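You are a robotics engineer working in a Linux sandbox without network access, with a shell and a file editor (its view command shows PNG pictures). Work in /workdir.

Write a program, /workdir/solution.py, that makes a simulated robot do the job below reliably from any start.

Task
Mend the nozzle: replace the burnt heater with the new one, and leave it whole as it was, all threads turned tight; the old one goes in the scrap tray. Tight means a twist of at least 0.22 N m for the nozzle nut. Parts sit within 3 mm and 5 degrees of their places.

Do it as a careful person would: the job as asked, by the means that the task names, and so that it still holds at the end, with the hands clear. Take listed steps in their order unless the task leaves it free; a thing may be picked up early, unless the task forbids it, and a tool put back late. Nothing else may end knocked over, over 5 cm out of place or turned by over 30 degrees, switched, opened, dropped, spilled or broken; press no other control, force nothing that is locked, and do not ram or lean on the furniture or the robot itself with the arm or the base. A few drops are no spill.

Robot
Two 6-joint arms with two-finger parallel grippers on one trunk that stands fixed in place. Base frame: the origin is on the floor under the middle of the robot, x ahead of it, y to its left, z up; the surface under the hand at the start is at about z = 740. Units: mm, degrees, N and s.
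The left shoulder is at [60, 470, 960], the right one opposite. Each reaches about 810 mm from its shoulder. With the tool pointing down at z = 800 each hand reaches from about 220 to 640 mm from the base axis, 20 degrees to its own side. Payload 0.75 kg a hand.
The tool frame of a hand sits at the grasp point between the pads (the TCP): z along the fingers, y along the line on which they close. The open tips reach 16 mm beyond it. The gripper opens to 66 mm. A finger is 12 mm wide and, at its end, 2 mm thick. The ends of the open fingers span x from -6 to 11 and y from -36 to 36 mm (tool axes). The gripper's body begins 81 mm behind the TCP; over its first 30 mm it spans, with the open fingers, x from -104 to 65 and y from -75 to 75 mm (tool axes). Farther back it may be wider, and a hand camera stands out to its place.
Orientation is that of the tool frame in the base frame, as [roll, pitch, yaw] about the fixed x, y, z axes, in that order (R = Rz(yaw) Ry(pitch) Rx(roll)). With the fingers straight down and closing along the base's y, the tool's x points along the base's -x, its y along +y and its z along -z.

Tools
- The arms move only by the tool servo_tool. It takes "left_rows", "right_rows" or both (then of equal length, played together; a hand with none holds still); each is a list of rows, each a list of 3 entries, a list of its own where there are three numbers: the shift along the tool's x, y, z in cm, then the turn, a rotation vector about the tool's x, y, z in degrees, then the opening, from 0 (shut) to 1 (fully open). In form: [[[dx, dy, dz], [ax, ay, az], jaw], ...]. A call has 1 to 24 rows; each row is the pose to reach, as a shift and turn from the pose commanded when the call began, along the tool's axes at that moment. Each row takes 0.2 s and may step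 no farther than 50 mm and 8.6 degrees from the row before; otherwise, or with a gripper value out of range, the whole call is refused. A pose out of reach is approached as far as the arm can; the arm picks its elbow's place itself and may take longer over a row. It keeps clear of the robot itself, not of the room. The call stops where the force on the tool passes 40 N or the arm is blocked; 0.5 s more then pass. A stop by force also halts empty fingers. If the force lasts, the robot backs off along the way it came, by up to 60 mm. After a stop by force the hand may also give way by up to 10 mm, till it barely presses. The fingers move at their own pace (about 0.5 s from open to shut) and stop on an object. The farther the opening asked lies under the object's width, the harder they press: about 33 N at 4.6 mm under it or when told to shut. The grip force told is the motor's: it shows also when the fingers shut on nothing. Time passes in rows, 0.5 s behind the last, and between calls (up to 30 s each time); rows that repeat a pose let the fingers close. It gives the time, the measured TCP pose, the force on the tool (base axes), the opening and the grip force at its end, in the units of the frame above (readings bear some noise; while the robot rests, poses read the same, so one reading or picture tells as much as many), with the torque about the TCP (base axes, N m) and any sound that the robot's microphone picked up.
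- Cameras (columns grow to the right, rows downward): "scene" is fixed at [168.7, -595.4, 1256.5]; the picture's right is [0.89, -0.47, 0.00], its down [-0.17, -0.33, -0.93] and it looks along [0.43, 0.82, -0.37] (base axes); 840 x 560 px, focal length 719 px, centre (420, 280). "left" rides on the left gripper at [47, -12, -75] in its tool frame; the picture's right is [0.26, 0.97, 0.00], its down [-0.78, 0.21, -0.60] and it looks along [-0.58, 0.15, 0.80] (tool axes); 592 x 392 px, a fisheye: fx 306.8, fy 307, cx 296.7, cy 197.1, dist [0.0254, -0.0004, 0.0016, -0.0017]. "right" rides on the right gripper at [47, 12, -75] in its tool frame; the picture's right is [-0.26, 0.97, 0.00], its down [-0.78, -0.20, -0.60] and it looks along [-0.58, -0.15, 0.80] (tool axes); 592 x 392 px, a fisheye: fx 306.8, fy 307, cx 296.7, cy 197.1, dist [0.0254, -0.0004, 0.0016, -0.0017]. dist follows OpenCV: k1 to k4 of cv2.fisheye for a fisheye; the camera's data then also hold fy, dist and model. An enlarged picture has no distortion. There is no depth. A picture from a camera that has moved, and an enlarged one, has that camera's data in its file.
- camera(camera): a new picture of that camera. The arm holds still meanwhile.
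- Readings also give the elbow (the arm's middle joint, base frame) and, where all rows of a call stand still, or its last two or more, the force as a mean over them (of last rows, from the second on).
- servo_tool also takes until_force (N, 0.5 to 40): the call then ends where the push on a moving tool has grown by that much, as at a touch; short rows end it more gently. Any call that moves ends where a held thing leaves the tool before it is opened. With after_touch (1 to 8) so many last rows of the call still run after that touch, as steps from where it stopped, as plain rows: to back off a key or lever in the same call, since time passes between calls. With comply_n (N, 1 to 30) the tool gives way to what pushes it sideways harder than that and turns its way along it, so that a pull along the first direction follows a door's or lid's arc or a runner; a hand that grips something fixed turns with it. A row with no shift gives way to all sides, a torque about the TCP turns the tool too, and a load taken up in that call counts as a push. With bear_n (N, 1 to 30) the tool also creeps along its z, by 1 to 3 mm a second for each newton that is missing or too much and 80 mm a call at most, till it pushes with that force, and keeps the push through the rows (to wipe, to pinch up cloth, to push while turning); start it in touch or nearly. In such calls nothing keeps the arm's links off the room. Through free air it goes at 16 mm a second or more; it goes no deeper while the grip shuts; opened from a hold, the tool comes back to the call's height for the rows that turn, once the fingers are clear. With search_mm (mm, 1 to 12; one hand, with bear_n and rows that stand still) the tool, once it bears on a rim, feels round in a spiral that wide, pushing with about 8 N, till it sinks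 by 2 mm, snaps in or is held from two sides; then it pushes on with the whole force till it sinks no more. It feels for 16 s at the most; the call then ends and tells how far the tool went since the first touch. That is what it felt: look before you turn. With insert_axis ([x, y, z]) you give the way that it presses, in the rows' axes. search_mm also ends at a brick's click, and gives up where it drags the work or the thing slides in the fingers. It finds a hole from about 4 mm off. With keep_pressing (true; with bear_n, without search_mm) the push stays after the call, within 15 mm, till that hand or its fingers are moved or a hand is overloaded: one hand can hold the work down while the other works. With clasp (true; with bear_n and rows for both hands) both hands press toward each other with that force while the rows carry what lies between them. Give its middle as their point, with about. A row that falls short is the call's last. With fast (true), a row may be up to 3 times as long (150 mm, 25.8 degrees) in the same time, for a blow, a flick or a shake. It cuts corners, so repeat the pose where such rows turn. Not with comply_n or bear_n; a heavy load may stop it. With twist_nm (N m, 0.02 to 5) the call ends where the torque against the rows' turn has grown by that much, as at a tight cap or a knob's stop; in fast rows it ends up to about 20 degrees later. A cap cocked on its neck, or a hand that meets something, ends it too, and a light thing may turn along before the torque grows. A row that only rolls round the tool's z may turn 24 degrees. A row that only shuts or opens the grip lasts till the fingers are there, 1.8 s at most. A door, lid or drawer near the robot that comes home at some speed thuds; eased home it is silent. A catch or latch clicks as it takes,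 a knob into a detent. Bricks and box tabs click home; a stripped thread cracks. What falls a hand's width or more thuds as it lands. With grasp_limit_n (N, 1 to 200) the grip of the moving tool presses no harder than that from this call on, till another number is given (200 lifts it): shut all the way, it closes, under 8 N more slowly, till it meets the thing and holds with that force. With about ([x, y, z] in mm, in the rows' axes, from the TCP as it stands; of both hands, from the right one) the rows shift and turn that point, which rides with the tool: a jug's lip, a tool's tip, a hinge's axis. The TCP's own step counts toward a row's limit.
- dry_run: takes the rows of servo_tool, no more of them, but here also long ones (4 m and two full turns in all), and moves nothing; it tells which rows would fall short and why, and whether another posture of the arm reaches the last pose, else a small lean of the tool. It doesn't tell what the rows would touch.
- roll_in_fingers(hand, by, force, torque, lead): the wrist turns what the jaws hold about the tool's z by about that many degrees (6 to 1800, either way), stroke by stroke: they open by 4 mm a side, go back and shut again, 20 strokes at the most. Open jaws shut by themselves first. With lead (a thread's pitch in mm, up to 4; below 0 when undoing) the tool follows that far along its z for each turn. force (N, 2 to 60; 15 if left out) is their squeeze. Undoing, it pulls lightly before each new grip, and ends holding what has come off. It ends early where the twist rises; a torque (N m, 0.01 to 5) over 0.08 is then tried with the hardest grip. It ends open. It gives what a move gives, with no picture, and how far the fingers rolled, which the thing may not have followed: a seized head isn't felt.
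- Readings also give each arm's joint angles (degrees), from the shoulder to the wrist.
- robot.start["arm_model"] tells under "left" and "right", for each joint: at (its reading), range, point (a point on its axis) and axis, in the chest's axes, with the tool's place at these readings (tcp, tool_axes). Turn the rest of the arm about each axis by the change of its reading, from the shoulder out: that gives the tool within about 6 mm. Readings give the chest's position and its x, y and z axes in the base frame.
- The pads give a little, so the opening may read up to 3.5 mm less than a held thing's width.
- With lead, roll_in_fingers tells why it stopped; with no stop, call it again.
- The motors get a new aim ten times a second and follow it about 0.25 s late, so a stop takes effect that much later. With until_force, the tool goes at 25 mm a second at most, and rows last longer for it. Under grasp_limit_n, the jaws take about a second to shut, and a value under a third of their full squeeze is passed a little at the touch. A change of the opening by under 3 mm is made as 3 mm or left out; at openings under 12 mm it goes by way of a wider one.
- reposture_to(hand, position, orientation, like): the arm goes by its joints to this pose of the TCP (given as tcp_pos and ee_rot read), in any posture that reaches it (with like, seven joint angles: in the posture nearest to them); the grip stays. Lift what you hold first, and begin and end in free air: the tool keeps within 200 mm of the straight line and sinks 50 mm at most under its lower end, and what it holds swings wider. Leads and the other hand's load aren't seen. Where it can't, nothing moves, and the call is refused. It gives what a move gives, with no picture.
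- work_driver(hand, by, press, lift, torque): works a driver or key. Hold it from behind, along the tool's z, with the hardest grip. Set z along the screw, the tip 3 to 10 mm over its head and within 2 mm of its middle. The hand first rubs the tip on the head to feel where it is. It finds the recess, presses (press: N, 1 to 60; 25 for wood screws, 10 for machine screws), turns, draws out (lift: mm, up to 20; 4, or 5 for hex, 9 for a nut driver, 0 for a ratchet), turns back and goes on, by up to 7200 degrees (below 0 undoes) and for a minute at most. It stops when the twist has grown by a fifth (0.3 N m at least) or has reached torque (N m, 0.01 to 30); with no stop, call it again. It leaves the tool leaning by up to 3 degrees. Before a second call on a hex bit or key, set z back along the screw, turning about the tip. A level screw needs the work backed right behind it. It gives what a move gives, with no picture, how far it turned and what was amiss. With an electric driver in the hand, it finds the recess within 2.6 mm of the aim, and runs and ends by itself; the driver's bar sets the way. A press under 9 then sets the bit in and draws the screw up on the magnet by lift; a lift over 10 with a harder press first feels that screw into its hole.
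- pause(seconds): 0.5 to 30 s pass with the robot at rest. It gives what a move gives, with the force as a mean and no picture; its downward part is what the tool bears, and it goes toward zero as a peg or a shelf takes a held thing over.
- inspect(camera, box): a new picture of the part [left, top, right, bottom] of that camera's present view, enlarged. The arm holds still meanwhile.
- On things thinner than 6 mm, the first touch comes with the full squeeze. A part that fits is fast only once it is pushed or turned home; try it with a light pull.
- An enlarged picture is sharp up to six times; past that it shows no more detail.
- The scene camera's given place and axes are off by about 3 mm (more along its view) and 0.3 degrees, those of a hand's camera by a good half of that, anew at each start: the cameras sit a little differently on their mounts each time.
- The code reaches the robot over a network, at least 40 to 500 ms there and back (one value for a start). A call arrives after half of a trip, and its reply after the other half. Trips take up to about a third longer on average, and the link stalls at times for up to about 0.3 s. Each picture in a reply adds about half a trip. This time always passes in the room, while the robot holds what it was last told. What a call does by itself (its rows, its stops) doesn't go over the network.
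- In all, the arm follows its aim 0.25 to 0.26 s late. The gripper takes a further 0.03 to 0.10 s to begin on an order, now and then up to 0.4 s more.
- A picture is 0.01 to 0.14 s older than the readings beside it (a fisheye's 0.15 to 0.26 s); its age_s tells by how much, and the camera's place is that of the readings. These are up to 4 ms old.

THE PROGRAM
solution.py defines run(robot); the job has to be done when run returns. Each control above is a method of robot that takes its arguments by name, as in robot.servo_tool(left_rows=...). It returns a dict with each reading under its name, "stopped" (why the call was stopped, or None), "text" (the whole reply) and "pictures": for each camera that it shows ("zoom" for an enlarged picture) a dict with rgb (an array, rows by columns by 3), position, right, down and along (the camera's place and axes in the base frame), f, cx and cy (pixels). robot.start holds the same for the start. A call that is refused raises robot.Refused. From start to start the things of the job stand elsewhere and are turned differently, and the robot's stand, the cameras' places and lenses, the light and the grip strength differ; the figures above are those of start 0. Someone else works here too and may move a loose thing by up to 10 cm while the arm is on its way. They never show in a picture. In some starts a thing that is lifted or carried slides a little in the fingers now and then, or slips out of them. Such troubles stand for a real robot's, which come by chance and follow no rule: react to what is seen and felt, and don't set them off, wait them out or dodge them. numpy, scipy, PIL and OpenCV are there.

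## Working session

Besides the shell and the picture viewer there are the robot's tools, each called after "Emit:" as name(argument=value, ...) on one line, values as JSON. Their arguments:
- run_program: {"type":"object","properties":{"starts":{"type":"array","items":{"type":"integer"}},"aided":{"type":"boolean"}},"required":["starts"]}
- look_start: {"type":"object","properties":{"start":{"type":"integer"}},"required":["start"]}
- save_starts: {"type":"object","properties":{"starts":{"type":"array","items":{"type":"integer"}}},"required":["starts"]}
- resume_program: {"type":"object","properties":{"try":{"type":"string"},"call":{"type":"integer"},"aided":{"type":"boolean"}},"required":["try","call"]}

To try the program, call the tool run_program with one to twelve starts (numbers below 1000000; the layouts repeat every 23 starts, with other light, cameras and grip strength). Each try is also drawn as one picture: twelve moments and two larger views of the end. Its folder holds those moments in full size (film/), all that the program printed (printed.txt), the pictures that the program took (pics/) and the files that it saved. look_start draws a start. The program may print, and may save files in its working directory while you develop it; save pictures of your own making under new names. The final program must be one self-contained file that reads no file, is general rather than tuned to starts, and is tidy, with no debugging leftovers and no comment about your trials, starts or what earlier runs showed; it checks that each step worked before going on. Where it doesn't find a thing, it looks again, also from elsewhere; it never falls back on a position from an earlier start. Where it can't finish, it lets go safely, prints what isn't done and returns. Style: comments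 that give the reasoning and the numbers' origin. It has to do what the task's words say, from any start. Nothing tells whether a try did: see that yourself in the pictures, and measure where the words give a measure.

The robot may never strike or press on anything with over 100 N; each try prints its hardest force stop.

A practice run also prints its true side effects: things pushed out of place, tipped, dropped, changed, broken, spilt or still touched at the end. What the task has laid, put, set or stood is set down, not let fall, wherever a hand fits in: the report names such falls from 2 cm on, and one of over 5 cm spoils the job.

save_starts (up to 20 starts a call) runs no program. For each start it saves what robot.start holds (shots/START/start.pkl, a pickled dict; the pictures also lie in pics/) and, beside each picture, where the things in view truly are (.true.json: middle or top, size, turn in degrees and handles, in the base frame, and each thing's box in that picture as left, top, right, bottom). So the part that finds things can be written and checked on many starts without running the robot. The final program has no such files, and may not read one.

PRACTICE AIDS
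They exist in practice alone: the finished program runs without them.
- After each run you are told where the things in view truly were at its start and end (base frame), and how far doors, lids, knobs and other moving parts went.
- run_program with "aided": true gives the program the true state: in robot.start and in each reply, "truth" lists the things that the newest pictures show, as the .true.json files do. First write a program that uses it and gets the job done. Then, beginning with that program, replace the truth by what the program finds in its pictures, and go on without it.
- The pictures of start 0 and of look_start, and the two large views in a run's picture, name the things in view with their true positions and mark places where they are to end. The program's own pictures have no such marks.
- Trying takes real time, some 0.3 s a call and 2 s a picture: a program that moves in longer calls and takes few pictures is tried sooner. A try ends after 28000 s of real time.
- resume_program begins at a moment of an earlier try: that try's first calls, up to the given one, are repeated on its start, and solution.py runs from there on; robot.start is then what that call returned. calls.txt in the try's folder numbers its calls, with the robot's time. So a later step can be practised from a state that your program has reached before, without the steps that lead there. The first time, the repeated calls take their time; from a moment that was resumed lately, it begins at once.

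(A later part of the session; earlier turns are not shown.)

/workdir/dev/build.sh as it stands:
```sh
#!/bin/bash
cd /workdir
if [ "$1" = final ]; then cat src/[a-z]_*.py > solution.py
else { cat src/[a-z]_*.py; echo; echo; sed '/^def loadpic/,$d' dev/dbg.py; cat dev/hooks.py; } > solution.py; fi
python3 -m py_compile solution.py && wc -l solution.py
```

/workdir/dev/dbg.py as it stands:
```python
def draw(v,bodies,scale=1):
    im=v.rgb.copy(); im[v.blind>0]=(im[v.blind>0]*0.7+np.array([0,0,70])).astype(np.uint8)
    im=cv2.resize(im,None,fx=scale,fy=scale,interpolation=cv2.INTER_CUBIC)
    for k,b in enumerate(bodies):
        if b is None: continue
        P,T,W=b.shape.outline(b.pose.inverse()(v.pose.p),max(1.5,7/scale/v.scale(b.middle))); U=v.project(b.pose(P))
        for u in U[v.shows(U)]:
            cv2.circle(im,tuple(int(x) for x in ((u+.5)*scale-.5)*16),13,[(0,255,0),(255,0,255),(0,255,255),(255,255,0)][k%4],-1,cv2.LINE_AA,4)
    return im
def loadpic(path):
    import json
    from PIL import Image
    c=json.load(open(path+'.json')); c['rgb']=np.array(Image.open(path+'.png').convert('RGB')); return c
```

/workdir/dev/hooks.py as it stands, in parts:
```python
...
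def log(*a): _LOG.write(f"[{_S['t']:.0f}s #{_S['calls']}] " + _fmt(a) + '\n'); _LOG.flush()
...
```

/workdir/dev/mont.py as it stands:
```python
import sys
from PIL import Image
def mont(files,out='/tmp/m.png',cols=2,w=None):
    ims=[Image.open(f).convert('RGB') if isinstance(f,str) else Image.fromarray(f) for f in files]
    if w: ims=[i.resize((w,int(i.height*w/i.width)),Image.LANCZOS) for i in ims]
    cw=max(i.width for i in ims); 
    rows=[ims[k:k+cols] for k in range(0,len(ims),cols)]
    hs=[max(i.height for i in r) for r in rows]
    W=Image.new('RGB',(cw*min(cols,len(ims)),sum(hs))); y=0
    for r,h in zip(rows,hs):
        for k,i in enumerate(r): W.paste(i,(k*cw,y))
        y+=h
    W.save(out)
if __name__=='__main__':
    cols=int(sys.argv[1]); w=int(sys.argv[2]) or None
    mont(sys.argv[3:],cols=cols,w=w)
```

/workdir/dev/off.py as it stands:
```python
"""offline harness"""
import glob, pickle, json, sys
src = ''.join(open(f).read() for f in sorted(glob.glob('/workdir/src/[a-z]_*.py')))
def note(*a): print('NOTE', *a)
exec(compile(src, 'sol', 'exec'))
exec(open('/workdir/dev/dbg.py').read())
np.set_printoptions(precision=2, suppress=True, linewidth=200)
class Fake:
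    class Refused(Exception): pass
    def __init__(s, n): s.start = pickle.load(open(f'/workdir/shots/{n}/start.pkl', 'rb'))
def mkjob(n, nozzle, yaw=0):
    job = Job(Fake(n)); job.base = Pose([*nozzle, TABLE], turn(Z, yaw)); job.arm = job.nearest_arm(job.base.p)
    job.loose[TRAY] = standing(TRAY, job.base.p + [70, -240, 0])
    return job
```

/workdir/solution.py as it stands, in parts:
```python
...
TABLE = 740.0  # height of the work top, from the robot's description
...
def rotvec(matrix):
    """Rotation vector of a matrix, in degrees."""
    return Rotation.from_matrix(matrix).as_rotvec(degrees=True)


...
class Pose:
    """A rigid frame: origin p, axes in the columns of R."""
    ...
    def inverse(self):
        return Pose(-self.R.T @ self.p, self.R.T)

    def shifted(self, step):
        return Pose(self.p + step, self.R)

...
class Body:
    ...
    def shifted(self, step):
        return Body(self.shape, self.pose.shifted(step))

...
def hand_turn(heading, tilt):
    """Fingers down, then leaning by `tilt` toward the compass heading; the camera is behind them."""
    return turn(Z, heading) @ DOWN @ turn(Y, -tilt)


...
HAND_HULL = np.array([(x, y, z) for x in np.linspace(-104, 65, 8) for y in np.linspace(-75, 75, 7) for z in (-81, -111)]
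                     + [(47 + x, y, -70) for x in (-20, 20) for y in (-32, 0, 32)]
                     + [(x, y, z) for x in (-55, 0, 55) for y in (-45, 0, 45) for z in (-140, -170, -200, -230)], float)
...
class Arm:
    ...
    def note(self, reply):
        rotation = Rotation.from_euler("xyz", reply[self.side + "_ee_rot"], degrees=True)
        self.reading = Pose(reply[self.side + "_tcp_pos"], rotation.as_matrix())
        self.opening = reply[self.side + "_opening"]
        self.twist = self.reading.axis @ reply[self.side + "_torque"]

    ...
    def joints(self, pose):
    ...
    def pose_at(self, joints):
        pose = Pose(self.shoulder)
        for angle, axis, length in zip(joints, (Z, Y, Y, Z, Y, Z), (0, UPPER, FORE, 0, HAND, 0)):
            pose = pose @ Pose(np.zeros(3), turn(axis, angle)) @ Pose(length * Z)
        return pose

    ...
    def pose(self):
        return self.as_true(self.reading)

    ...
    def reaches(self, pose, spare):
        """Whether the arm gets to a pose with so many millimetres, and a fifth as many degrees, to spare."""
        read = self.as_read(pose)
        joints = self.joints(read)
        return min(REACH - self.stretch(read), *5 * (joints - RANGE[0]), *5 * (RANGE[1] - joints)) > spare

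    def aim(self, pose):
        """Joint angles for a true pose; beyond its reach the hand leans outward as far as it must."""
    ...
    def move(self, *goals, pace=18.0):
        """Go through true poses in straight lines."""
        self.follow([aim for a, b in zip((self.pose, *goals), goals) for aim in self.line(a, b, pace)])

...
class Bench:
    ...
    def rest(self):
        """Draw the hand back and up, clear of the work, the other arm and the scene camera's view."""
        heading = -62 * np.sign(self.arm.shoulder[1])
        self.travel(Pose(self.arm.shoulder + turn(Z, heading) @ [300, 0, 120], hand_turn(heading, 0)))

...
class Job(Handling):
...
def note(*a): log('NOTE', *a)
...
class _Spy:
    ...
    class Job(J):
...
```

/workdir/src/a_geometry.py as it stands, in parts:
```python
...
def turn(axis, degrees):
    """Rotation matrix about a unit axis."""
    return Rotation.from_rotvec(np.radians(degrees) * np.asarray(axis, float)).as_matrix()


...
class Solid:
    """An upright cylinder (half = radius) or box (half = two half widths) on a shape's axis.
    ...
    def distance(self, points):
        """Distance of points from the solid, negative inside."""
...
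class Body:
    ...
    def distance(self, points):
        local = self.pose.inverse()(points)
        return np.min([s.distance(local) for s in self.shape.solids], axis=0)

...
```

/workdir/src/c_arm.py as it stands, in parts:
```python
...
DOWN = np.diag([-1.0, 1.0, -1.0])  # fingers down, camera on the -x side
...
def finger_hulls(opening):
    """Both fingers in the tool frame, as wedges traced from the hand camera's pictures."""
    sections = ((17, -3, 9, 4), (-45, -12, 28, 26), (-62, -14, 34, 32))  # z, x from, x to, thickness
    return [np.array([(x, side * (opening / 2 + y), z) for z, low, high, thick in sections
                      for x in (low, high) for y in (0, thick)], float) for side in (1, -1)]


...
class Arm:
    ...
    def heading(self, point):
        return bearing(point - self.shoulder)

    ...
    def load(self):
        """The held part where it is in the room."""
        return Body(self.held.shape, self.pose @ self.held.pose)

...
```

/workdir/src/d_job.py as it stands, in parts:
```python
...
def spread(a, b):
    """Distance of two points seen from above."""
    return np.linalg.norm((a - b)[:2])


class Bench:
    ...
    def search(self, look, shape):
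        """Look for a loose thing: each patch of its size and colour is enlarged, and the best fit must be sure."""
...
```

View /tmp/m.png

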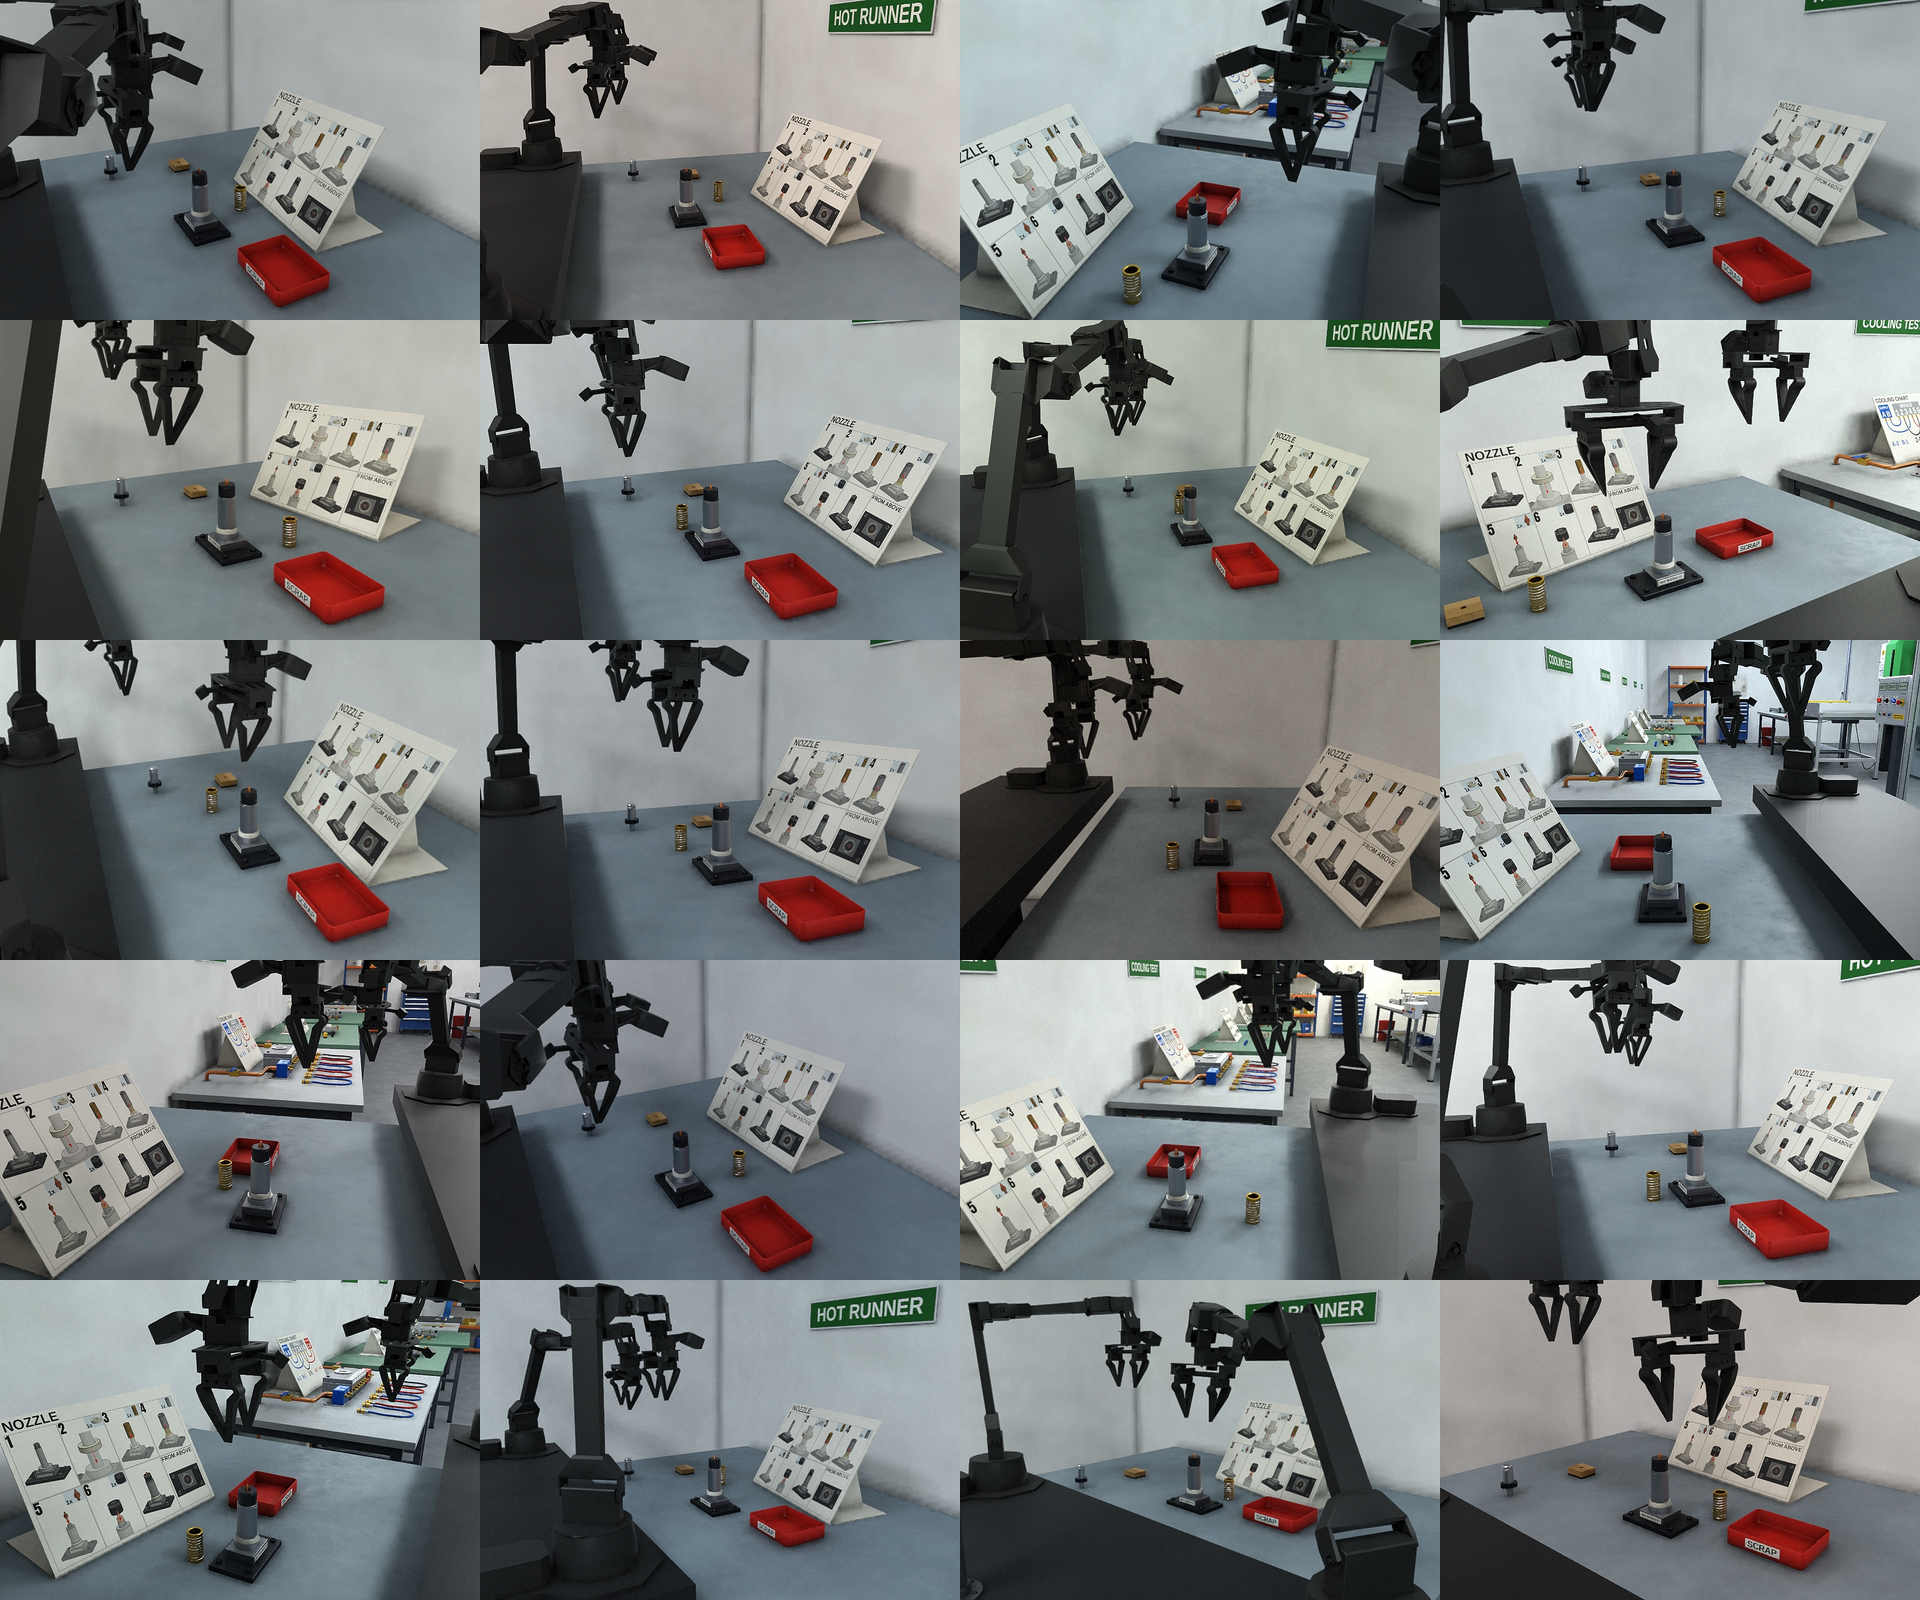

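```bash
cd /workdir && cat > dev/e11.py <<'EOF'


def _run(robot):
    job = Job(robot)
    for job.arm in sorted(job.arms, key=lambda arm: abs(arm.pose.p[1])): job.rest()
    arm = job.arm = job.arms[1]
    arm.move(Pose([400, -200, 1000], hand_turn(40, 0)))
    rng = np.random.default_rng(0); out = []; shown = 0
    while len(out) < 260:
        tool = Pose([rng.uniform(170, 340), rng.uniform(-420, 200), rng.uniform(752, 800)], hand_turn(rng.uniform(0, 360), rng.uniform(-52, 52)))
        if not arm.reaches(tool, 0) or tool(HAND_HULL)[:, 2].min() < TABLE + 2: continue
        up = tool.shifted(150 * Z)
        if not arm.reaches(up, 0): up = tool.shifted(80 * Z)
        if not arm.reaches(up, 0): continue
        a, b = arm.joints(arm.command), arm.aim(up)
        poses = [arm.pose_at(a + s * (b - a)) for s in np.arange(1, 9) / 8] + [tool]
        rows = [[(s.p / 10).tolist(), rotvec(s.R).tolist(), 1.0] for s in (arm.command.inverse() @ p for p in poses)]
        try: r = robot.dry_run(right_rows=rows)
        except robot.Refused as e: print('refused', e); continue
        if shown < 4 or (shown < 8 and 'short' in r['text']): print({k: v for k, v in r.items() if k != 'truth'}); shown += 1
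        out.append((tool.p, tool.R, r['text']))
    pickle.dump(out, open('dry.pkl', 'wb'))
    # fall short, then resync
    arm.move(Pose([330, -200, 900], hand_turn(40, 0)))
    goal = Pose([170, -150, 800], hand_turn(70, 0))
    arm.move(goal); print('after short', arm.reading.p, arm.command.p)
    r = robot.reposture_to(hand='right', position=arm.reading.p.tolist(), orientation=Rotation.from_matrix(arm.reading.R).as_euler('xyz', degrees=True).tolist())
    print(r['text']); arm.command = arm.reading; arm.note(r)
    for g in (Pose([330, -200, 900], hand_turn(40, 0)), Pose([400, -200, 850], hand_turn(40, 10)), Pose([400, -200, 820], hand_turn(40, 10))):
        arm.move(g); print('miss', g.p - arm.pose.p, rotvec(g.R @ arm.pose.R.T))
    for k, (p, h, t) in enumerate([([330, -200, 1000], 60, -30), ([330, -100, 1000], 60, -30), ([450,-100,1050], 30, 5)]):
        arm.move(Pose(p, hand_turn(h, t))); robot.camera(camera='right')
    robot.camera(camera='scene')
EOF
dev/build.sh && cat dev/e11.py >> solution.py
```

```text
1631 solution.py
```

Emit:
run_program(starts=[7], aided=true)

```text
start 7: the program ran to its end; ended at 109 s after 278 calls; force stops 0; side effects: none; picture: runs/017_start7/film.png
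truly, at the start (base frame, mm): insulating ring middle [490.0, -150.0, 787.0], turned -90.0 degrees; new heater middle [529.0, 98.0, 771.0], turned 47.0 degrees; cover tube middle [490.0, -150.0, 825.0], turned -90.0 degrees; copper tip middle [490.0, -150.0, 877.0], turned -90.0 degrees; nozzle nut middle [490.0, -150.0, 872.0], turned -90.0 degrees; scrap top [560.0, -390.0, 744.0], turned -90.0 degrees; geared core middle [360.0, 230.0, 780.0], turned -81.0 degrees; scrap tray middle [560.0, -390.0, 757.0], turned -90.0 degrees
truly, at the end (base frame, mm): insulating ring middle [490.0, -150.0, 787.0], turned -90.0 degrees; new heater middle [529.0, 98.0, 771.0], turned 47.0 degrees; cover tube middle [490.0, -150.0, 825.0], turned -90.0 degrees; copper tip middle [490.0, -150.0, 877.0], turned -90.0 degrees; nozzle nut middle [490.0, -150.0, 872.0], turned -90.0 degrees; scrap top [560.0, -390.0, 744.0], turned -90.0 degrees; geared core middle [360.0, 230.0, 780.0], turned -81.0 degrees; leaflet middle [761.0, -37.0, 873.0], turned -77.0 degrees; scrap tray middle [560.0, -390.0, 757.0], turned -90.0 degrees
s about the base axes)", 'pictures': {}}
{'stopped': None, 'text': "right hand would fall short: row 9 (row 9: the arm would meet the robot's body; short by 8.0 mm and 0.0 degrees; no clear posture reaches the last pose from here; it does with the tool turned by [12.0, 5.0, 7.0] degrees about the base axes)", 'right hand would fall short': "row 9 (row 9: the arm would meet the robot's body; short by 8.0 mm and 0.0 degrees; no clear posture reaches the last pose from here; it does with the tool turned by [12.0, 5.0, 7.0] degrees about the base axes)", 'pictures': {}}
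{'stopped': None, 'text': "right hand would fall short: row 9 (row 9: the arm would meet the robot's body; short by 22.0 mm and 0.0 degrees; no clear posture reaches the last pose from here; it does with the tool turned by [-15.0, 24.0, -10.0] degrees about the base axes)", 'right hand would fall short': "row 9 (row 9: the arm would meet the robot's body; short by 22.0 mm and 0.0 degrees; no clear posture reaches the last pose from here; it does with the tool turned by [-15.0, 24.0, -10.0] degrees about the base axes)", 'pictures': {}}
{'stopped': None, 'text': "right hand would fall short: row 9 (row 9: the arm would meet the robot's body; short by 14.0 mm and 0.0 degrees; no clear posture reaches the last pose from here; it does with the tool turned by [-11.0, 10.0, 0.0] degrees about the base axes)", 'right hand would fall short': "row 9 (row 9: the arm would meet the robot's body; short by 14.0 mm and 0.0 degrees; no clear posture reaches the last pose from here; it does with the tool turned by [-11.0, 10.0, 0.0] degrees about the base axes)", 'pictures': {}}
after short [ 222.1 -165.   832.8] [ 168.03 -152.67  795.82]
clock: 83.7
left_tcp_pos: [199.8, 209.0, 1084.0]
left_ee_rot: [-179.8, 1.4, 118.0]
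left_ft_force: [0.2, 0.1, 0.3]
left_torque: [-0.03, -0.04, 0.01]
left_opening: 66.1
left_gripper_force: 0.0
left_joint angles: [61.7, -12.7, 0.0, 99.3, 0.2, 92.1, -0.3]
left_elbow: [56.0, 477.1, 1266.0]
right_tcp_pos: [221.8, -165.3, 832.0]
right_ee_rot: [-179.9, 0.0, -119.4]
right_ft_force: [1.0, -0.2, 1.2]
right_torque: [0.0, 0.04, -0.01]
right_opening: 66.1
right_gripper_force: 0.1
right_joint angles: [62.1, 13.3, 0.0, 120.1, -0.1, 46.6, 1.5]
right_elbow: [119.0, -357.9, 1238.1]
chest position: [0.1, -0.0, 960.0]
chest axes: [[1.0, 0.0, 0.0], [0.0, 1.0, 0.0], [0.0, 0.0, 1.0]]
miss [2.  1.9 6.1] [ 0.71 -0.84 -0.3 ]
miss [2.1 1.7 6.6] [ 0.71 -0.84 -0.1 ]
miss [2.6 2.5 5.6] [ 0.82 -1.14 -0.02]
```

```bash
cd /workdir && head -c 1500 runs/017_start7/printed.txt; cat > /tmp/t7.py <<'EOF'
exec(open('/workdir/dev/off.py').read())
import re
job = mkjob(7, (490,-150)); arm = job.arms[1]
D = pickle.load(open('/workdir/runs/017_start7/dry.pkl','rb'))
c = collections.Counter(re.sub(r'[-\d.]+','#', t)[:110] for _,_,t in D)
for k,v in c.most_common(): print(v,k)
bad = np.array(['row 9' in t and 'body' in t for _,_,t in D])
hull = np.concatenate([HAND_HULL, *finger_hulls(66)])
best=[]
for fx in range(120,260,5):
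  for top in range(780,900,5):
    deck = Solid((200,600), 0, top)
    d = np.array([deck.distance(Pose(p,R)(hull) - [fx-200,0,0]).min() for p,R,_ in D])
    m = d[bad].max(); best.append(((d[~bad] < m).sum(), fx, top, m))
print(sorted(best)[:12], bad.sum())
# capsule guess: distance of points on the hand's axis
for name, pts in dict(axis=np.array([[0,0,-z] for z in range(0,240,10)],float)).items():
  best=[]
  for fx in range(120,260,5):
    for top in range(780,900,5):
      deck = Solid((200,600), 0, top)
      d = np.array([deck.distance(Pose(p,R)(pts) - [fx-200,0,0]).min() for p,R,_ in D])
      m = d[bad].max(); best.append(((d[~bad] < m).sum(), fx, top, m))
  print(name, sorted(best)[:6])
EOF
python3 /tmp/t7.py; ls runs/017_start7/pics; python3 dev/mont.py 2 800 $(ls runs/017_start7/pics/*.png | tail -4)
```

```text
{'stopped': None, 'text': 'every row is in reach', 'every row is in reach': '', 'pictures': {}}
{'stopped': None, 'text': 'every row is in reach', 'every row is in reach': '', 'pictures': {}}
{'stopped': None, 'text': 'every row is in reach', 'every row is in reach': '', 'pictures': {}}
{'stopped': None, 'text': 'every row is in reach', 'every row is in reach': '', 'pictures': {}}
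{'stopped': None, 'text': "right hand would fall short: row 9 (row 9: the arm would meet the robot's body; short by 27.0 mm and 0.0 degrees; no clear posture reaches the last pose from here; it does with the tool turned by [-13.0, -1.0, -7.0] degrees about the base axes)", 'right hand would fall short': "row 9 (row 9: the arm would meet the robot's body; short by 27.0 mm and 0.0 degrees; no clear posture reaches the last pose from here; it does with the tool turned by [-13.0, -1.0, -7.0] degrees about the base axes)", 'pictures': {}}
{'stopped': None, 'text': "right hand would fall short: row 9 (row 9: the arm would meet the robot's body; short by 8.0 mm and 0.0 degrees; no clear posture reaches the last pose from here; it does with the tool turned by [12.0, 5.0, 7.0] degrees about the base axes)", 'right hand would fall short': "row 9 (row 9: the arm would meet the robot's body; short by 8.0 mm and 0.0 degrees; no clear posture reaches the last pose from here; it does with the tool turned by [12.0, 5.0, 7.0] degrees about the base axes)", 'pictures': {}}
{'stopped': None, 'text': "right hand would 163 every row is in reach
89 right hand would fall short: row # (row #: the arm would meet the robot's body; short by # mm and # degrees; n
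7 right hand would fall short: row #, # (row #: joint # at its end (# is at the shoulder); short by # mm and # d
1 right hand would fall short: row #, # (row #: the arm would meet the robot's body; short by # mm and # degrees
[(np.int64(32), 180, 835, np.float64(4.533018879878796)), (np.int64(33), 165, 825, np.float64(19.36203644482983)), (np.int64(33), 165, 830, np.float64(15.954882214925018)), (np.int64(33), 170, 830, np.float64(12.313441966864788)), (np.int64(33), 175, 830, np.float64(9.933953878016718)), (np.int64(34), 175, 835, np.float64(5.75655350052017)), (np.int64(34), 180, 840, np.float64(0.7565535005201696)), (np.int64(34), 185, 840, np.float64(-0.4669811201212042)), (np.int64(34), 185, 845, np.float64(-4.24344649947983)), (np.int64(34), 190, 845, np.float64(-5.466981120121204)), (np.int64(34), 190, 850, np.float64(-9.24344649947983)), (np.int64(34), 195, 850, np.float64(-10.466981120121204))] 89
axis [(np.int64(41), 120, 895, np.float64(117.74759607967835)), (np.int64(41), 125, 895, np.float64(113.52729667151988)), (np.int64(41), 130, 895, np.float64(109.37274704670948)), (np.int64(41), 135, 895, np.float64(105.21854802298623)), (np.int64(42), 120, 890, np.float64(120.45520337173122)), (np.int64(43), 125, 890, np.float64(116.33317122096058))]
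000_left.json
000_left.png
000_right.json
000_right.png
000_scene.json
000_scene.png
289_right.json
289_right.png
291_right.json
291_right.png
295_right.json
295_right.png
296_scene.json
296_scene.png
```

View /tmp/m.png

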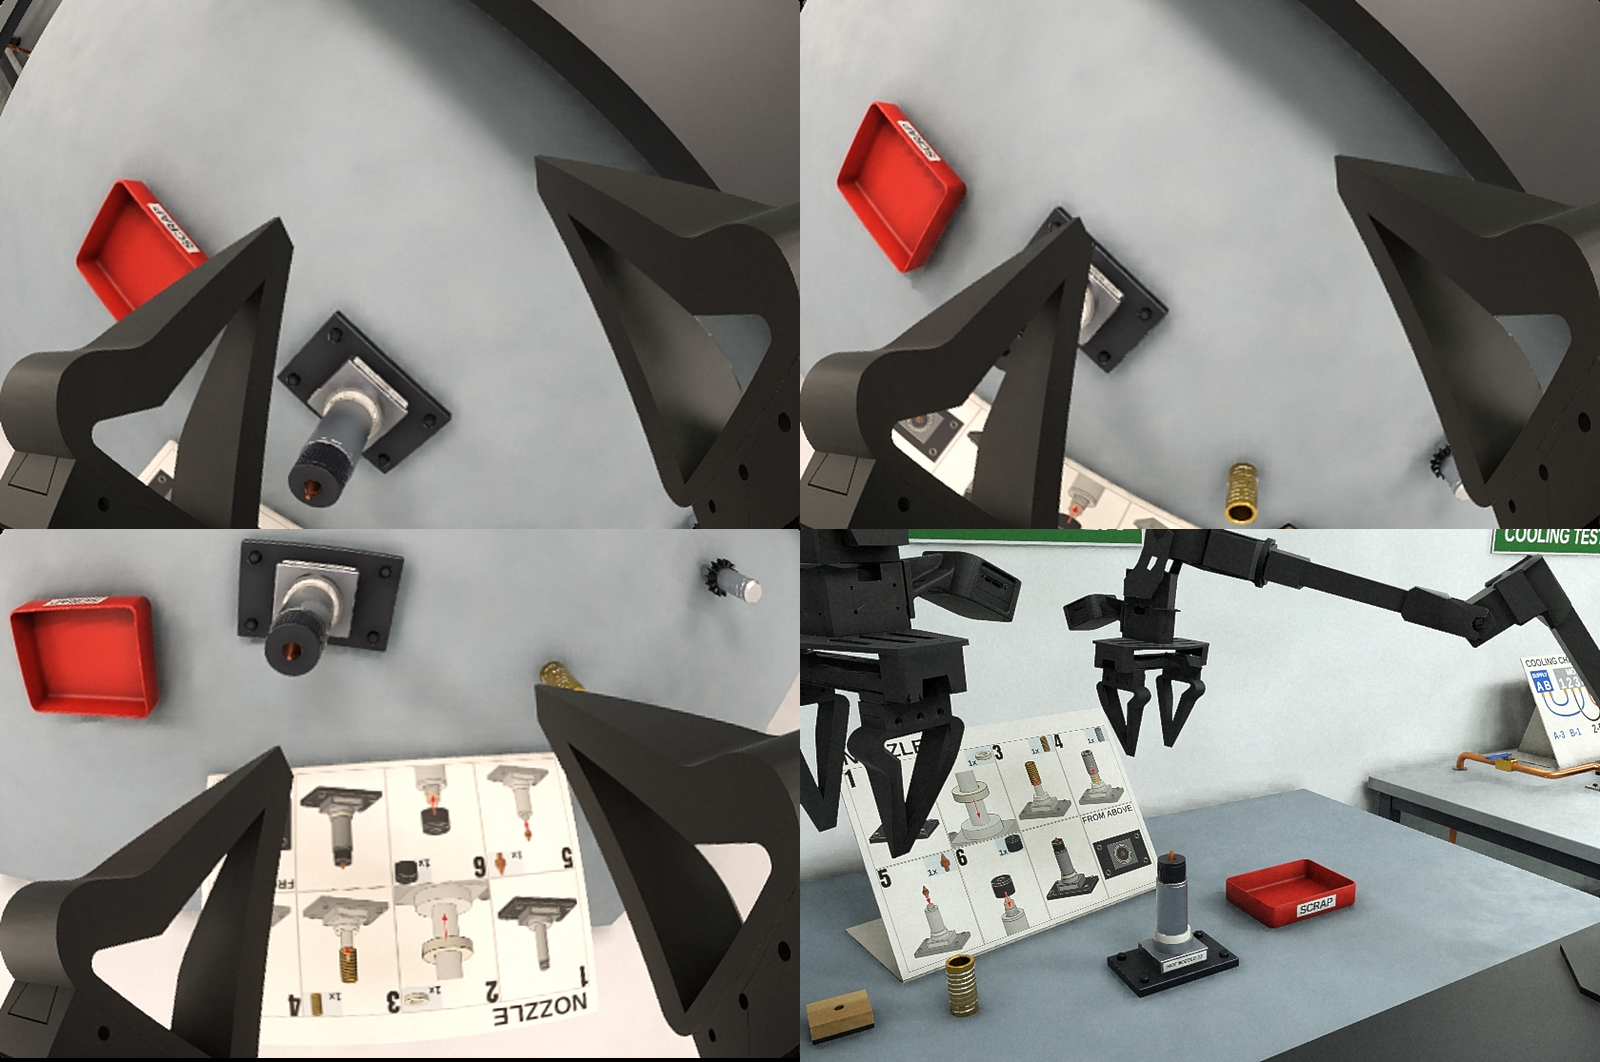

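```bash
cd /workdir && python3 - <<'EOF'
import glob, json, pickle
seen=set()
for f in sorted(glob.glob('shots/*/pics/*.true.json')+glob.glob('runs/*/pics/*.true.json')):
    t=json.load(open(f))['things']
    n=[x for x in t if x['name']=='insulating ring']
    for x in t:
        if x['name']=='leaflet':
            k=(f.split('/')[1].split('start')[-1], str(x['centre']))
            if k not in seen: seen.add(k); print(f, {a:b for a,b in x.items() if a!='box'}, n[0]['centre'] if n else None)
for p,R,t in pickle.load(open('runs/017_start7/dry.pkl','rb')):
    if 'joint' in t: print(t[:260])
EOF
cat > dev/e12.py <<'EOF'


def _run(robot):
    job = Job(robot)
    for job.arm in sorted(job.arms, key=lambda arm: abs(arm.pose.p[1])): job.rest()
    arm = job.arm = job.arms[1]
    def test(name):
        for g in (Pose([330, -200, 900], hand_turn(40, 0)), Pose([400, -200, 850], hand_turn(40, 10)), Pose([400, -200, 820], hand_turn(40, 10)), Pose([330, -200, 900], hand_turn(40, 0))):
            arm.move(g); print(name, 'miss', g.p - arm.pose.p, rotvec(g.R @ arm.pose.R.T))
    def repo(pose):
        r = robot.reposture_to(hand='right', position=pose.p.tolist(), orientation=Rotation.from_matrix(pose.R).as_euler('xyz', degrees=True).tolist())
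        arm.note(r); print('asked', pose.p, 'got', arm.reading.p, r['stopped'], [l for l in r['text'].split('\n') if ':' not in l[:22]]); arm.command = pose
    test('plain')
    repo(Pose([360, -200, 960], hand_turn(40, 0))); test('repo')
    repo(Pose([360, -200, 860], hand_turn(40, 0))); test('repo down')
    arm.move(Pose([170, -150, 800], hand_turn(70, 0)))
    repo(arm.reading.shifted([20, 0, 60])); test('short, repo')
    arm.move(Pose([170, -150, 800], hand_turn(70, 0)))
    r = robot.servo_tool(right_rows=[[[0, 0, -k * .4], [0, 0, 0], 1.0] for k in range(1, 10)], until_force=0.5); print(r['stopped']); arm.note(r); arm.command = arm.reading
    test('force')
EOF
dev/build.sh && cat dev/e12.py >> solution.py
```

```text
shots/8/pics/000_left.true.json {'name': 'leaflet', 'centre': [762.0, -110.0, 873.0], 'size': [420.0, 193.0, 265.0], 'yaw': -94.0, 'tilt': 0, 'foot_top_z': [740.0, 1005.0]} [490.0, -100.0, 787.0]
right hand would fall short: row 8, 9 (row 8: joint 6 at its end (1 is at the shoulder); short by 6.0 mm and 28.0 degrees; no clear posture reaches the last pose from here)
right hand would fall short: row 8, 9 (row 8: joint 6 at its end (1 is at the shoulder); short by 4.0 mm and 22.0 degrees; another posture of the arm reaches the last pose)
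right hand would fall short: row 8, 9 (row 8: joint 6 at its end (1 is at the shoulder); short by 5.0 mm and 24.0 degrees; no clear posture reaches the last pose from here)
right hand would fall short: row 8, 9 (row 8: joint 6 at its end (1 is at the shoulder); short by 6.0 mm and 40.0 degrees; no clear posture reaches the last pose from here)
right hand would fall short: row 8, 9 (row 8: joint 6 at its end (1 is at the shoulder); short by 8.0 mm and 39.0 degrees; no clear posture reaches the last pose from here)
right hand would fall short: row 8, 9 (row 8: joint 6 at its end (1 is at the shoulder); short by 5.0 mm and 26.0 degrees; no clear posture reaches the last pose from here)
right hand would fall short: row 8, 9 (row 8: joint 6 at its end (1 is at the shoulder); short by 4.0 mm and 29.0 degrees; no clear posture reaches the last pose from here; it does with the tool turned by [21.0, 21.0, -3.0] degrees about the base axes)
1631 solution.py
```

Emit:
run_program(starts=[7], aided=true)

```text
start 7: the program ran to its end; ended at 77 s after 28 calls; force stops 0; side effects: none; picture: runs/018_start7/film.png
truly, at the start (base frame, mm): insulating ring middle [490.0, -150.0, 787.0], turned -90.0 degrees; new heater middle [529.0, 98.0, 771.0], turned 47.0 degrees; cover tube middle [490.0, -150.0, 825.0], turned -90.0 degrees; copper tip middle [490.0, -150.0, 877.0], turned -90.0 degrees; nozzle nut middle [490.0, -150.0, 872.0], turned -90.0 degrees; scrap top [560.0, -390.0, 744.0], turned -90.0 degrees; geared core middle [360.0, 230.0, 780.0], turned -81.0 degrees; scrap tray middle [560.0, -390.0, 757.0], turned -90.0 degrees
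truly, at the end (base frame, mm): insulating ring middle [490.0, -150.0, 787.0], turned -90.0 degrees; new heater middle [529.0, 98.0, 771.0], turned 47.0 degrees; cover tube middle [490.0, -150.0, 825.0], turned -90.0 degrees; copper tip middle [490.0, -150.0, 877.0], turned -90.0 degrees; nozzle nut middle [490.0, -150.0, 872.0], turned -90.0 degrees; scrap top [560.0, -390.0, 744.0], turned -90.0 degrees; scrap tray middle [560.0, -390.0, 757.0], turned -90.0 degrees; geared core middle [360.0, 230.0, 780.0], turned -81.0 degrees
plain miss [-0.3 -0.3 -0.3] [ 0.06 -0.08 -0.1 ]
plain miss [-0.1 -0.3 -0.2] [-0.15 -0.13 -0.03]
plain miss [ 0.   0.  -0.7] [-0.15 -0.13 -0.03]
plain miss [-0.1  0.1 -0.2] [-0.  -0.   0.3]
asked [ 360. -200.  960.] got [ 357.5 -201.8  953. ] None []
repo miss [2.1 1.6 5.5] [ 0.66 -0.63 -0.  ]
repo miss [2.  1.4 5.6] [ 0.44 -0.68 -0.12]
repo miss [2.7 2.  6.2] [ 0.78 -0.78 -0.08]
repo miss [2.1 2.2 5.2] [ 0.58 -0.69 -0.  ]
asked [ 360. -200.  860.] got [ 354.4 -203.3  856.5] None []
repo down miss [2.4 1.4 5.7] [ 0.93 -0.79 -0.1 ]
repo down miss [2.7 1.9 6.5] [ 0.71 -0.84 -0.  ]
repo down miss [2.4 2.5 6.7] [ 0.56 -0.97 -0.13]
repo down miss [1.4 1.5 4.4] [ 0.39 -0.46 -0.1 ]
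asked [ 243.2 -169.   888.1] got [ 238.4 -173.8  872.2] None []
short, repo miss [2.6 2.1 5.7] [ 0.95 -0.51 -0.1 ]
short, repo miss [1.6 0.8 6. ] [ 0.51 -0.61  0.3 ]
short, repo miss [2.1 2.  6.4] [ 0.7  -0.98 -0.02]
short, repo miss [1.7 1.5 5.6] [ 0.56 -0.83  0.2 ]
stopped in row 2 (right hand): the force on the tool changed by as much as was asked; the commanded pose now lies on the row's line, as far along as the tool got
force miss [ 1.5  0.5 -0.2] [ 0.28 -0.02 -0.5 ]
force miss [ 1.2 -2.1 -1.1] [-0.08 -0.06 -0.32]
force miss [ 2.1 -1.3 -0.6] [ 0.05 -0.22 -0.42]
force miss [ 1.4  0.2 -0.7] [ 0.06 -0.08 -0.4 ]
```

```bash
cd /workdir && cat > /tmp/t8.py <<'EOF'
import re, sys, numpy as np, glob
np.set_printoptions(precision=1, suppress=True, linewidth=200)
for d in sys.argv[1:]:
    segs=[[]]; 
    sides=[l.split()[1] for l in open(d+'/lag.txt')]; k=0
    for l in open(d+'/log.txt'):
        if 'STOPPED' in l and 'held thing' in l: segs.append([]); 
        m=re.search(r'  follow (\S+) .*miss \[([^\]]*)\]', l)
        if m:
            if not m[1].startswith('press'): segs[-1].append((sides[k], np.array(m[2].split(),float)))
            k+=1
    print(d)
    for i,s in enumerate(segs):
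        for side in ('left','right'):
            a=np.array([v for t,v in s if t==side])
            if len(a)>3: print('   seg',i,side,len(a),'median',np.median(a,0),'sd',a.std(0))
EOF
python3 /tmp/t8.py runs/015_start* runs/016_start*; python3 - <<'EOF'
import pickle
for n in range(20):
    s=pickle.load(open(f'/workdir/shots/{n}/start.pkl','rb'))
    print(n, s['left_tcp_pos'], s['left_ee_rot'], s['right_tcp_pos'], s['right_ee_rot'])
EOF
```

```text
runs/015_start1
   seg 0 left 153 median [ 0.2  0.3 -0.3] sd [1.2 1.  2.7]
   seg 0 right 17 median [ 0.1 -0.9 -2.5] sd [1.5 0.8 1.7]
runs/015_start10
   seg 0 left 135 median [-0.   0.1 -0.8] sd [1.1 1.  2.5]
   seg 0 right 12 median [ 0.3 -0.4 -2.8] sd [1.  1.1 1.5]
runs/015_start11
   seg 0 left 130 median [0.4 0.1 1.3] sd [1.  0.8 2.5]
   seg 0 right 15 median [ 0.5 -0.5 -2. ] sd [1.1 1.  1.6]
runs/015_start4
   seg 0 left 138 median [0.1 0.4 0.6] sd [0.7 0.7 2.3]
runs/015_start6
   seg 0 left 45 median [-0.2 -0.3 -0.4] sd [0.7 0.7 1.4]
   seg 0 right 8 median [ 0.5 -0.  -3.1] sd [1.1 0.4 0.9]
   seg 1 left 96 median [ 0.8 -0.8  3.1] sd [0.8 1.1 3. ]
   seg 1 right 12 median [ 0.  -0.2 -5. ] sd [1.1 1.  2. ]
runs/015_start7
   seg 0 left 12 median [-0.4  1.  -3.3] sd [1.  0.9 1.6]
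   seg 0 right 134 median [ 0.2 -0.2  0.4] sd [1.1 0.9 2.8]
runs/015_start8
   seg 0 left 17 median [ 0.2  0.4 -1.7] sd [0.7 1.2 1.8]
   seg 0 right 166 median [-0.   0.6 -0.5] sd [1.5 1.2 2.4]
runs/015_start9
   seg 0 left 147 median [ 0.1  0.  -0.2] sd [0.8 0.9 2. ]
   seg 0 right 12 median [ 0.3 -0.3 -2.8] sd [0.9 0.8 1.5]
runs/016_start11
   seg 0 left 36 median [-0.1  0.2  0.2] sd [0.8 0.6 1.3]
   seg 1 left 111 median [ 0.1 -0.2 -3.1] sd [1.2 1.3 2. ]
   seg 1 right 11 median [ 0.8 -0.8 -1.2] sd [1.2 0.8 1.5]
runs/016_start12
   seg 0 left 145 median [ 0.3 -0.1  0.3] sd [1.2 1.  2.1]
   seg 0 right 16 median [ 0.6 -0.4 -3.1] sd [1.7 0.9 2.2]
runs/016_start15
   seg 0 left 127 median [ 0.2 -0.2 -0.6] sd [0.8 0.9 2.2]
   seg 0 right 12 median [ 0.2  0.  -1.9] sd [0.7 1.2 1.3]
runs/016_start16
   seg 0 left 56 median [ 0.2 -1.   0.5] sd [0.7 1.1 1.6]
   seg 0 right 11 median [-0.5  0.2 -4.2] sd [1.2 0.5 2.7]
   seg 1 left 160 median [ 0.6 -1.7  3.5] sd [1.  1.4 2.8]
runs/016_start18
   seg 0 left 142 median [-0.2 -0.3 -0.2] sd [1.  0.9 2.3]
runs/016_start19
   seg 0 left 137 median [0.4 0.2 1. ] sd [0.9 0.9 2.1]
runs/016_start2
   seg 0 left 16 median [-0.2  0.4 -2.9] sd [1.5 1.1 2.6]
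   seg 0 right 179 median [ 0.2 -0.1  0.2] sd [1.5 1.1 2.7]
runs/016_start7
   seg 0 left 13 median [ 0.6  0.9 -3. ] sd [1.1 1.  1.7]
   seg 0 right 70 median [ 0.2 -0.3  0.2] sd [0.7 0.7 1.9]
   seg 1 right 69 median [ 1.3 -5.8 29.1] sd [65.2 49.9 84.4]
0 [395.6, 329.6, 1045.2] [179.6, -0.6, -180.0] [289.0, -25.0, 1043.7] [-179.3, -0.4, -180.0]
1 [310.8, 171.3, 1095.7] [179.4, -0.4, 180.0] [274.0, -96.2, 1102.9] [-179.4, -0.3, -179.9]
2 [285.3, 50.4, 1044.0] [179.2, -0.4, 179.9] [294.4, -196.8, 1097.4] [-179.6, -0.3, -179.9]
3 [316.0, 160.4, 1045.9] [179.5, -0.3, 180.0] [276.7, -88.6, 1080.5] [-179.2, -0.4, 180.0]
4 [299.3, 292.4, 1108.7] [179.8, -0.5, -180.0] [288.8, -25.3, 1043.8] [-179.3, -0.3, -179.9]
5 [291.8, 201.5, 1142.7] [179.5, -0.4, 179.9] [282.8, -63.5, 1044.0] [-179.3, -0.3, -179.9]
6 [356.8, 218.9, 1068.6] [179.6, -0.5, 180.0] [282.2, -67.8, 1102.2] [-179.5, -0.3, -179.8]
7 [289.7, 18.8, 1043.3] [179.2, -0.4, 180.0] [329.6, -257.8, 1103.5] [-179.6, -0.3, -180.0]
8 [281.3, 73.1, 1090.3] [179.4, -0.3, 179.9] [402.5, -260.9, 1045.5] [-179.6, -0.6, -179.9]
9 [307.7, 176.6, 1114.8] [179.5, -0.3, -180.0] [340.8, -95.6, 1044.6] [-179.4, -0.4, -179.9]
10 [354.2, 223.3, 1045.4] [179.6, -0.4, -179.9] [285.4, -48.6, 1044.3] [-179.5, -0.4, 180.0]
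11 [292.7, 199.4, 1133.2] [179.6, -0.4, 179.9] [340.1, -100.0, 1044.4] [-179.4, -0.3, -180.0]
12 [399.6, 308.4, 1083.1] [179.7, -0.5, 180.0] [289.4, -12.4, 1043.7] [-179.3, -0.4, -179.8]
13 [360.0, 213.1, 1045.4] [179.5, -0.5, 180.0] [279.4, -77.0, 1068.1] [-179.3, -0.3, -179.9]
14 [303.5, 182.1, 1116.1] [179.6, -0.5, 179.9] [282.0, -67.8, 1096.8] [-179.3, -0.3, 180.0]
15 [392.2, 260.6, 1045.6] [179.7, -0.5, 180.0] [278.0, -83.2, 1090.4] [-179.4, -0.4, -179.9]
16 [422.2, 375.4, 1069.8] [179.7, -0.4, 180.0] [285.4, -49.7, 1044.1] [-179.4, -0.4, -179.9]
17 [284.5, 54.2, 1043.5] [179.3, -0.4, 180.0] [303.2, -183.2, 1086.0] [-179.6, -0.4, -179.9]
18 [368.7, 332.1, 1092.6] [179.7, -0.5, 179.9] [289.9, -13.4, 1043.5] [-179.3, -0.4, -179.9]
19 [285.9, 210.2, 1135.9] [179.4, -0.4, 180.0] [287.5, -34.2, 1043.3] [-179.3, -0.5, -179.9]
```

```bash
cd /workdir && cat dev/lagfit.py | head -40; cat > /tmp/t9.py <<'EOF'
exec(open('/workdir/dev/off.py').read())
# convert old lag data to the robot's true command: D takes the start reading to the nominal start pose
import os
rows=[]
for d in sorted(glob.glob('/workdir/runs/01[456]_start*')):
    n=int(d.split('start')[1]); job=Job(Fake(n))
    stop_at=None; k=0
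    for l in open(d+'/log.txt'):
        if '  follow' in l: k+=1
        if 'STOPPED' in l and 'held thing' in l and stop_at is None: stop_at=k
    for arm in job.arms:
        r=arm.reading; q0=arm.joints(r); pitch=rotvec(DOWN@r.R.T); w=turn(Z,-arm.heading(r.p))
        if abs(r.p[2]-1044.5)<1.6: print(n, arm.side, 'radius %.0f'%spread(r.p, arm.shoulder), 'dz %.1f'%(1050-r.p[2]), 'rot', w@pitch, q0[1:3])
EOF
python3 /tmp/t9.py | sort -u
```

```text
import sys,glob,numpy as np
np.set_printoptions(precision=2,suppress=True,linewidth=200)
R=[]
for d in sys.argv[1:]:
    for l in open(d+'/lag.txt'):
        p=l.split()
        if p[0].startswith(('press','lift','let_go')): continue
        R.append((d,p[0],p[1],p[2],int(p[3]),np.array(p[4:],float)))
A=np.array([r[5] for r in R]); q,way,lag,miss=A[:,:6],A[:,6:12],A[:,12:18],A[:,18:]
s=lambda a:np.sin(np.radians(a))
fore=s(q[:,1]+q[:,2]); hand=s(q[:,1]+q[:,2]+q[:,4]); up=s(q[:,1])
wr=305.8*up+300*fore; bend=q[:,2]
for j in range(6):
    for w in (-1,1):
        m=way[:,j]==w; out=f'j{j} way {w} n {m.sum()} med {np.median(lag[m,j]):.2f} sd {lag[m,j].std():.2f} | by run '+str(np.array([np.median(lag[m&np.array([r[0]==d for r in R]),j]) for d in sys.argv[1:]]))
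        print(out)
        if j in (1,2,4):
            for name,x,edges in (('wrist',wr,[0,280,340,400,450,500,530,560,620]),('bend',bend,[0,30,36,44,52,62,75,90,150])):
                print('    ',name,' '.join(f'{a}-{b}:{np.median(lag[k,j]):.2f}({lag[k,j].std():.2f},{k.sum()})' for a,b in zip(edges,edges[1:]) for k in [m&(x>=a)&(x<b)] if k.sum()>2))
10 left radius 384 dz 4.6 rot [-0.05 -0.56 -0.1 ] [16.35 75.18]
10 right radius 478 dz 5.7 rot [-0.12 -0.63 -0.  ] [36.69 45.83]
11 right radius 464 dz 5.6 rot [ 0.12 -0.66 -0.  ] [33.32 51.16]
12 right radius 512 dz 6.3 rot [-0.04 -0.81 -0.2 ] [47.21 28.11]
13 left radius 395 dz 4.6 rot [-0.05 -0.7   0.  ] [18.59 72.25]
15 left radius 393 dz 4.4 rot [ 0.01 -0.58  0.  ] [18.08 72.9 ]
16 right radius 477 dz 5.9 rot [-0.07 -0.72 -0.1 ] [36.55 46.11]
17 left radius 473 dz 6.5 rot [ 0.02 -0.81  0.  ] [35.47 47.93]
18 right radius 511 dz 6.5 rot [-0.04 -0.81 -0.1 ] [46.89 28.74]
19 right radius 492 dz 6.7 rot [-0.12 -0.85 -0.1 ] [40.59 39.59]
2 left radius 476 dz 6.0 rot [-0.03 -0.89  0.1 ] [36.49 46.21]
3 left radius 402 dz 4.1 rot [-0.09 -0.58  0.  ] [19.8  70.54]
4 right radius 500 dz 6.2 rot [ 0.05 -0.76 -0.1 ] [43.06 35.36]
7 left radius 506 dz 6.7 rot [-0.01 -0.89  0.  ] [45.25 31.64]
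8 right radius 401 dz 4.5 rot [ 0.03 -0.72 -0.1 ] [19.86 70.56]
9 right radius 468 dz 5.4 rot [ 0.04 -0.72 -0.1 ] [34.3  49.57]
```

```bash
cd /workdir && python3 dev/mont.py 4 470 runs/016_start16/f044.jpg runs/016_start16/f047.jpg runs/016_start16/f055.jpg runs/016_start16/f060.jpg runs/016_start7/f062.jpg runs/016_start7/f090.jpg runs/016_start7/f120.jpg runs/016_start7/f054.jpg runs/016_start2/f063.jpg runs/015_start8/f078.jpg runs/015_start6/f044.jpg runs/015_start8/f073.jpg
```

```text
(no output)
```

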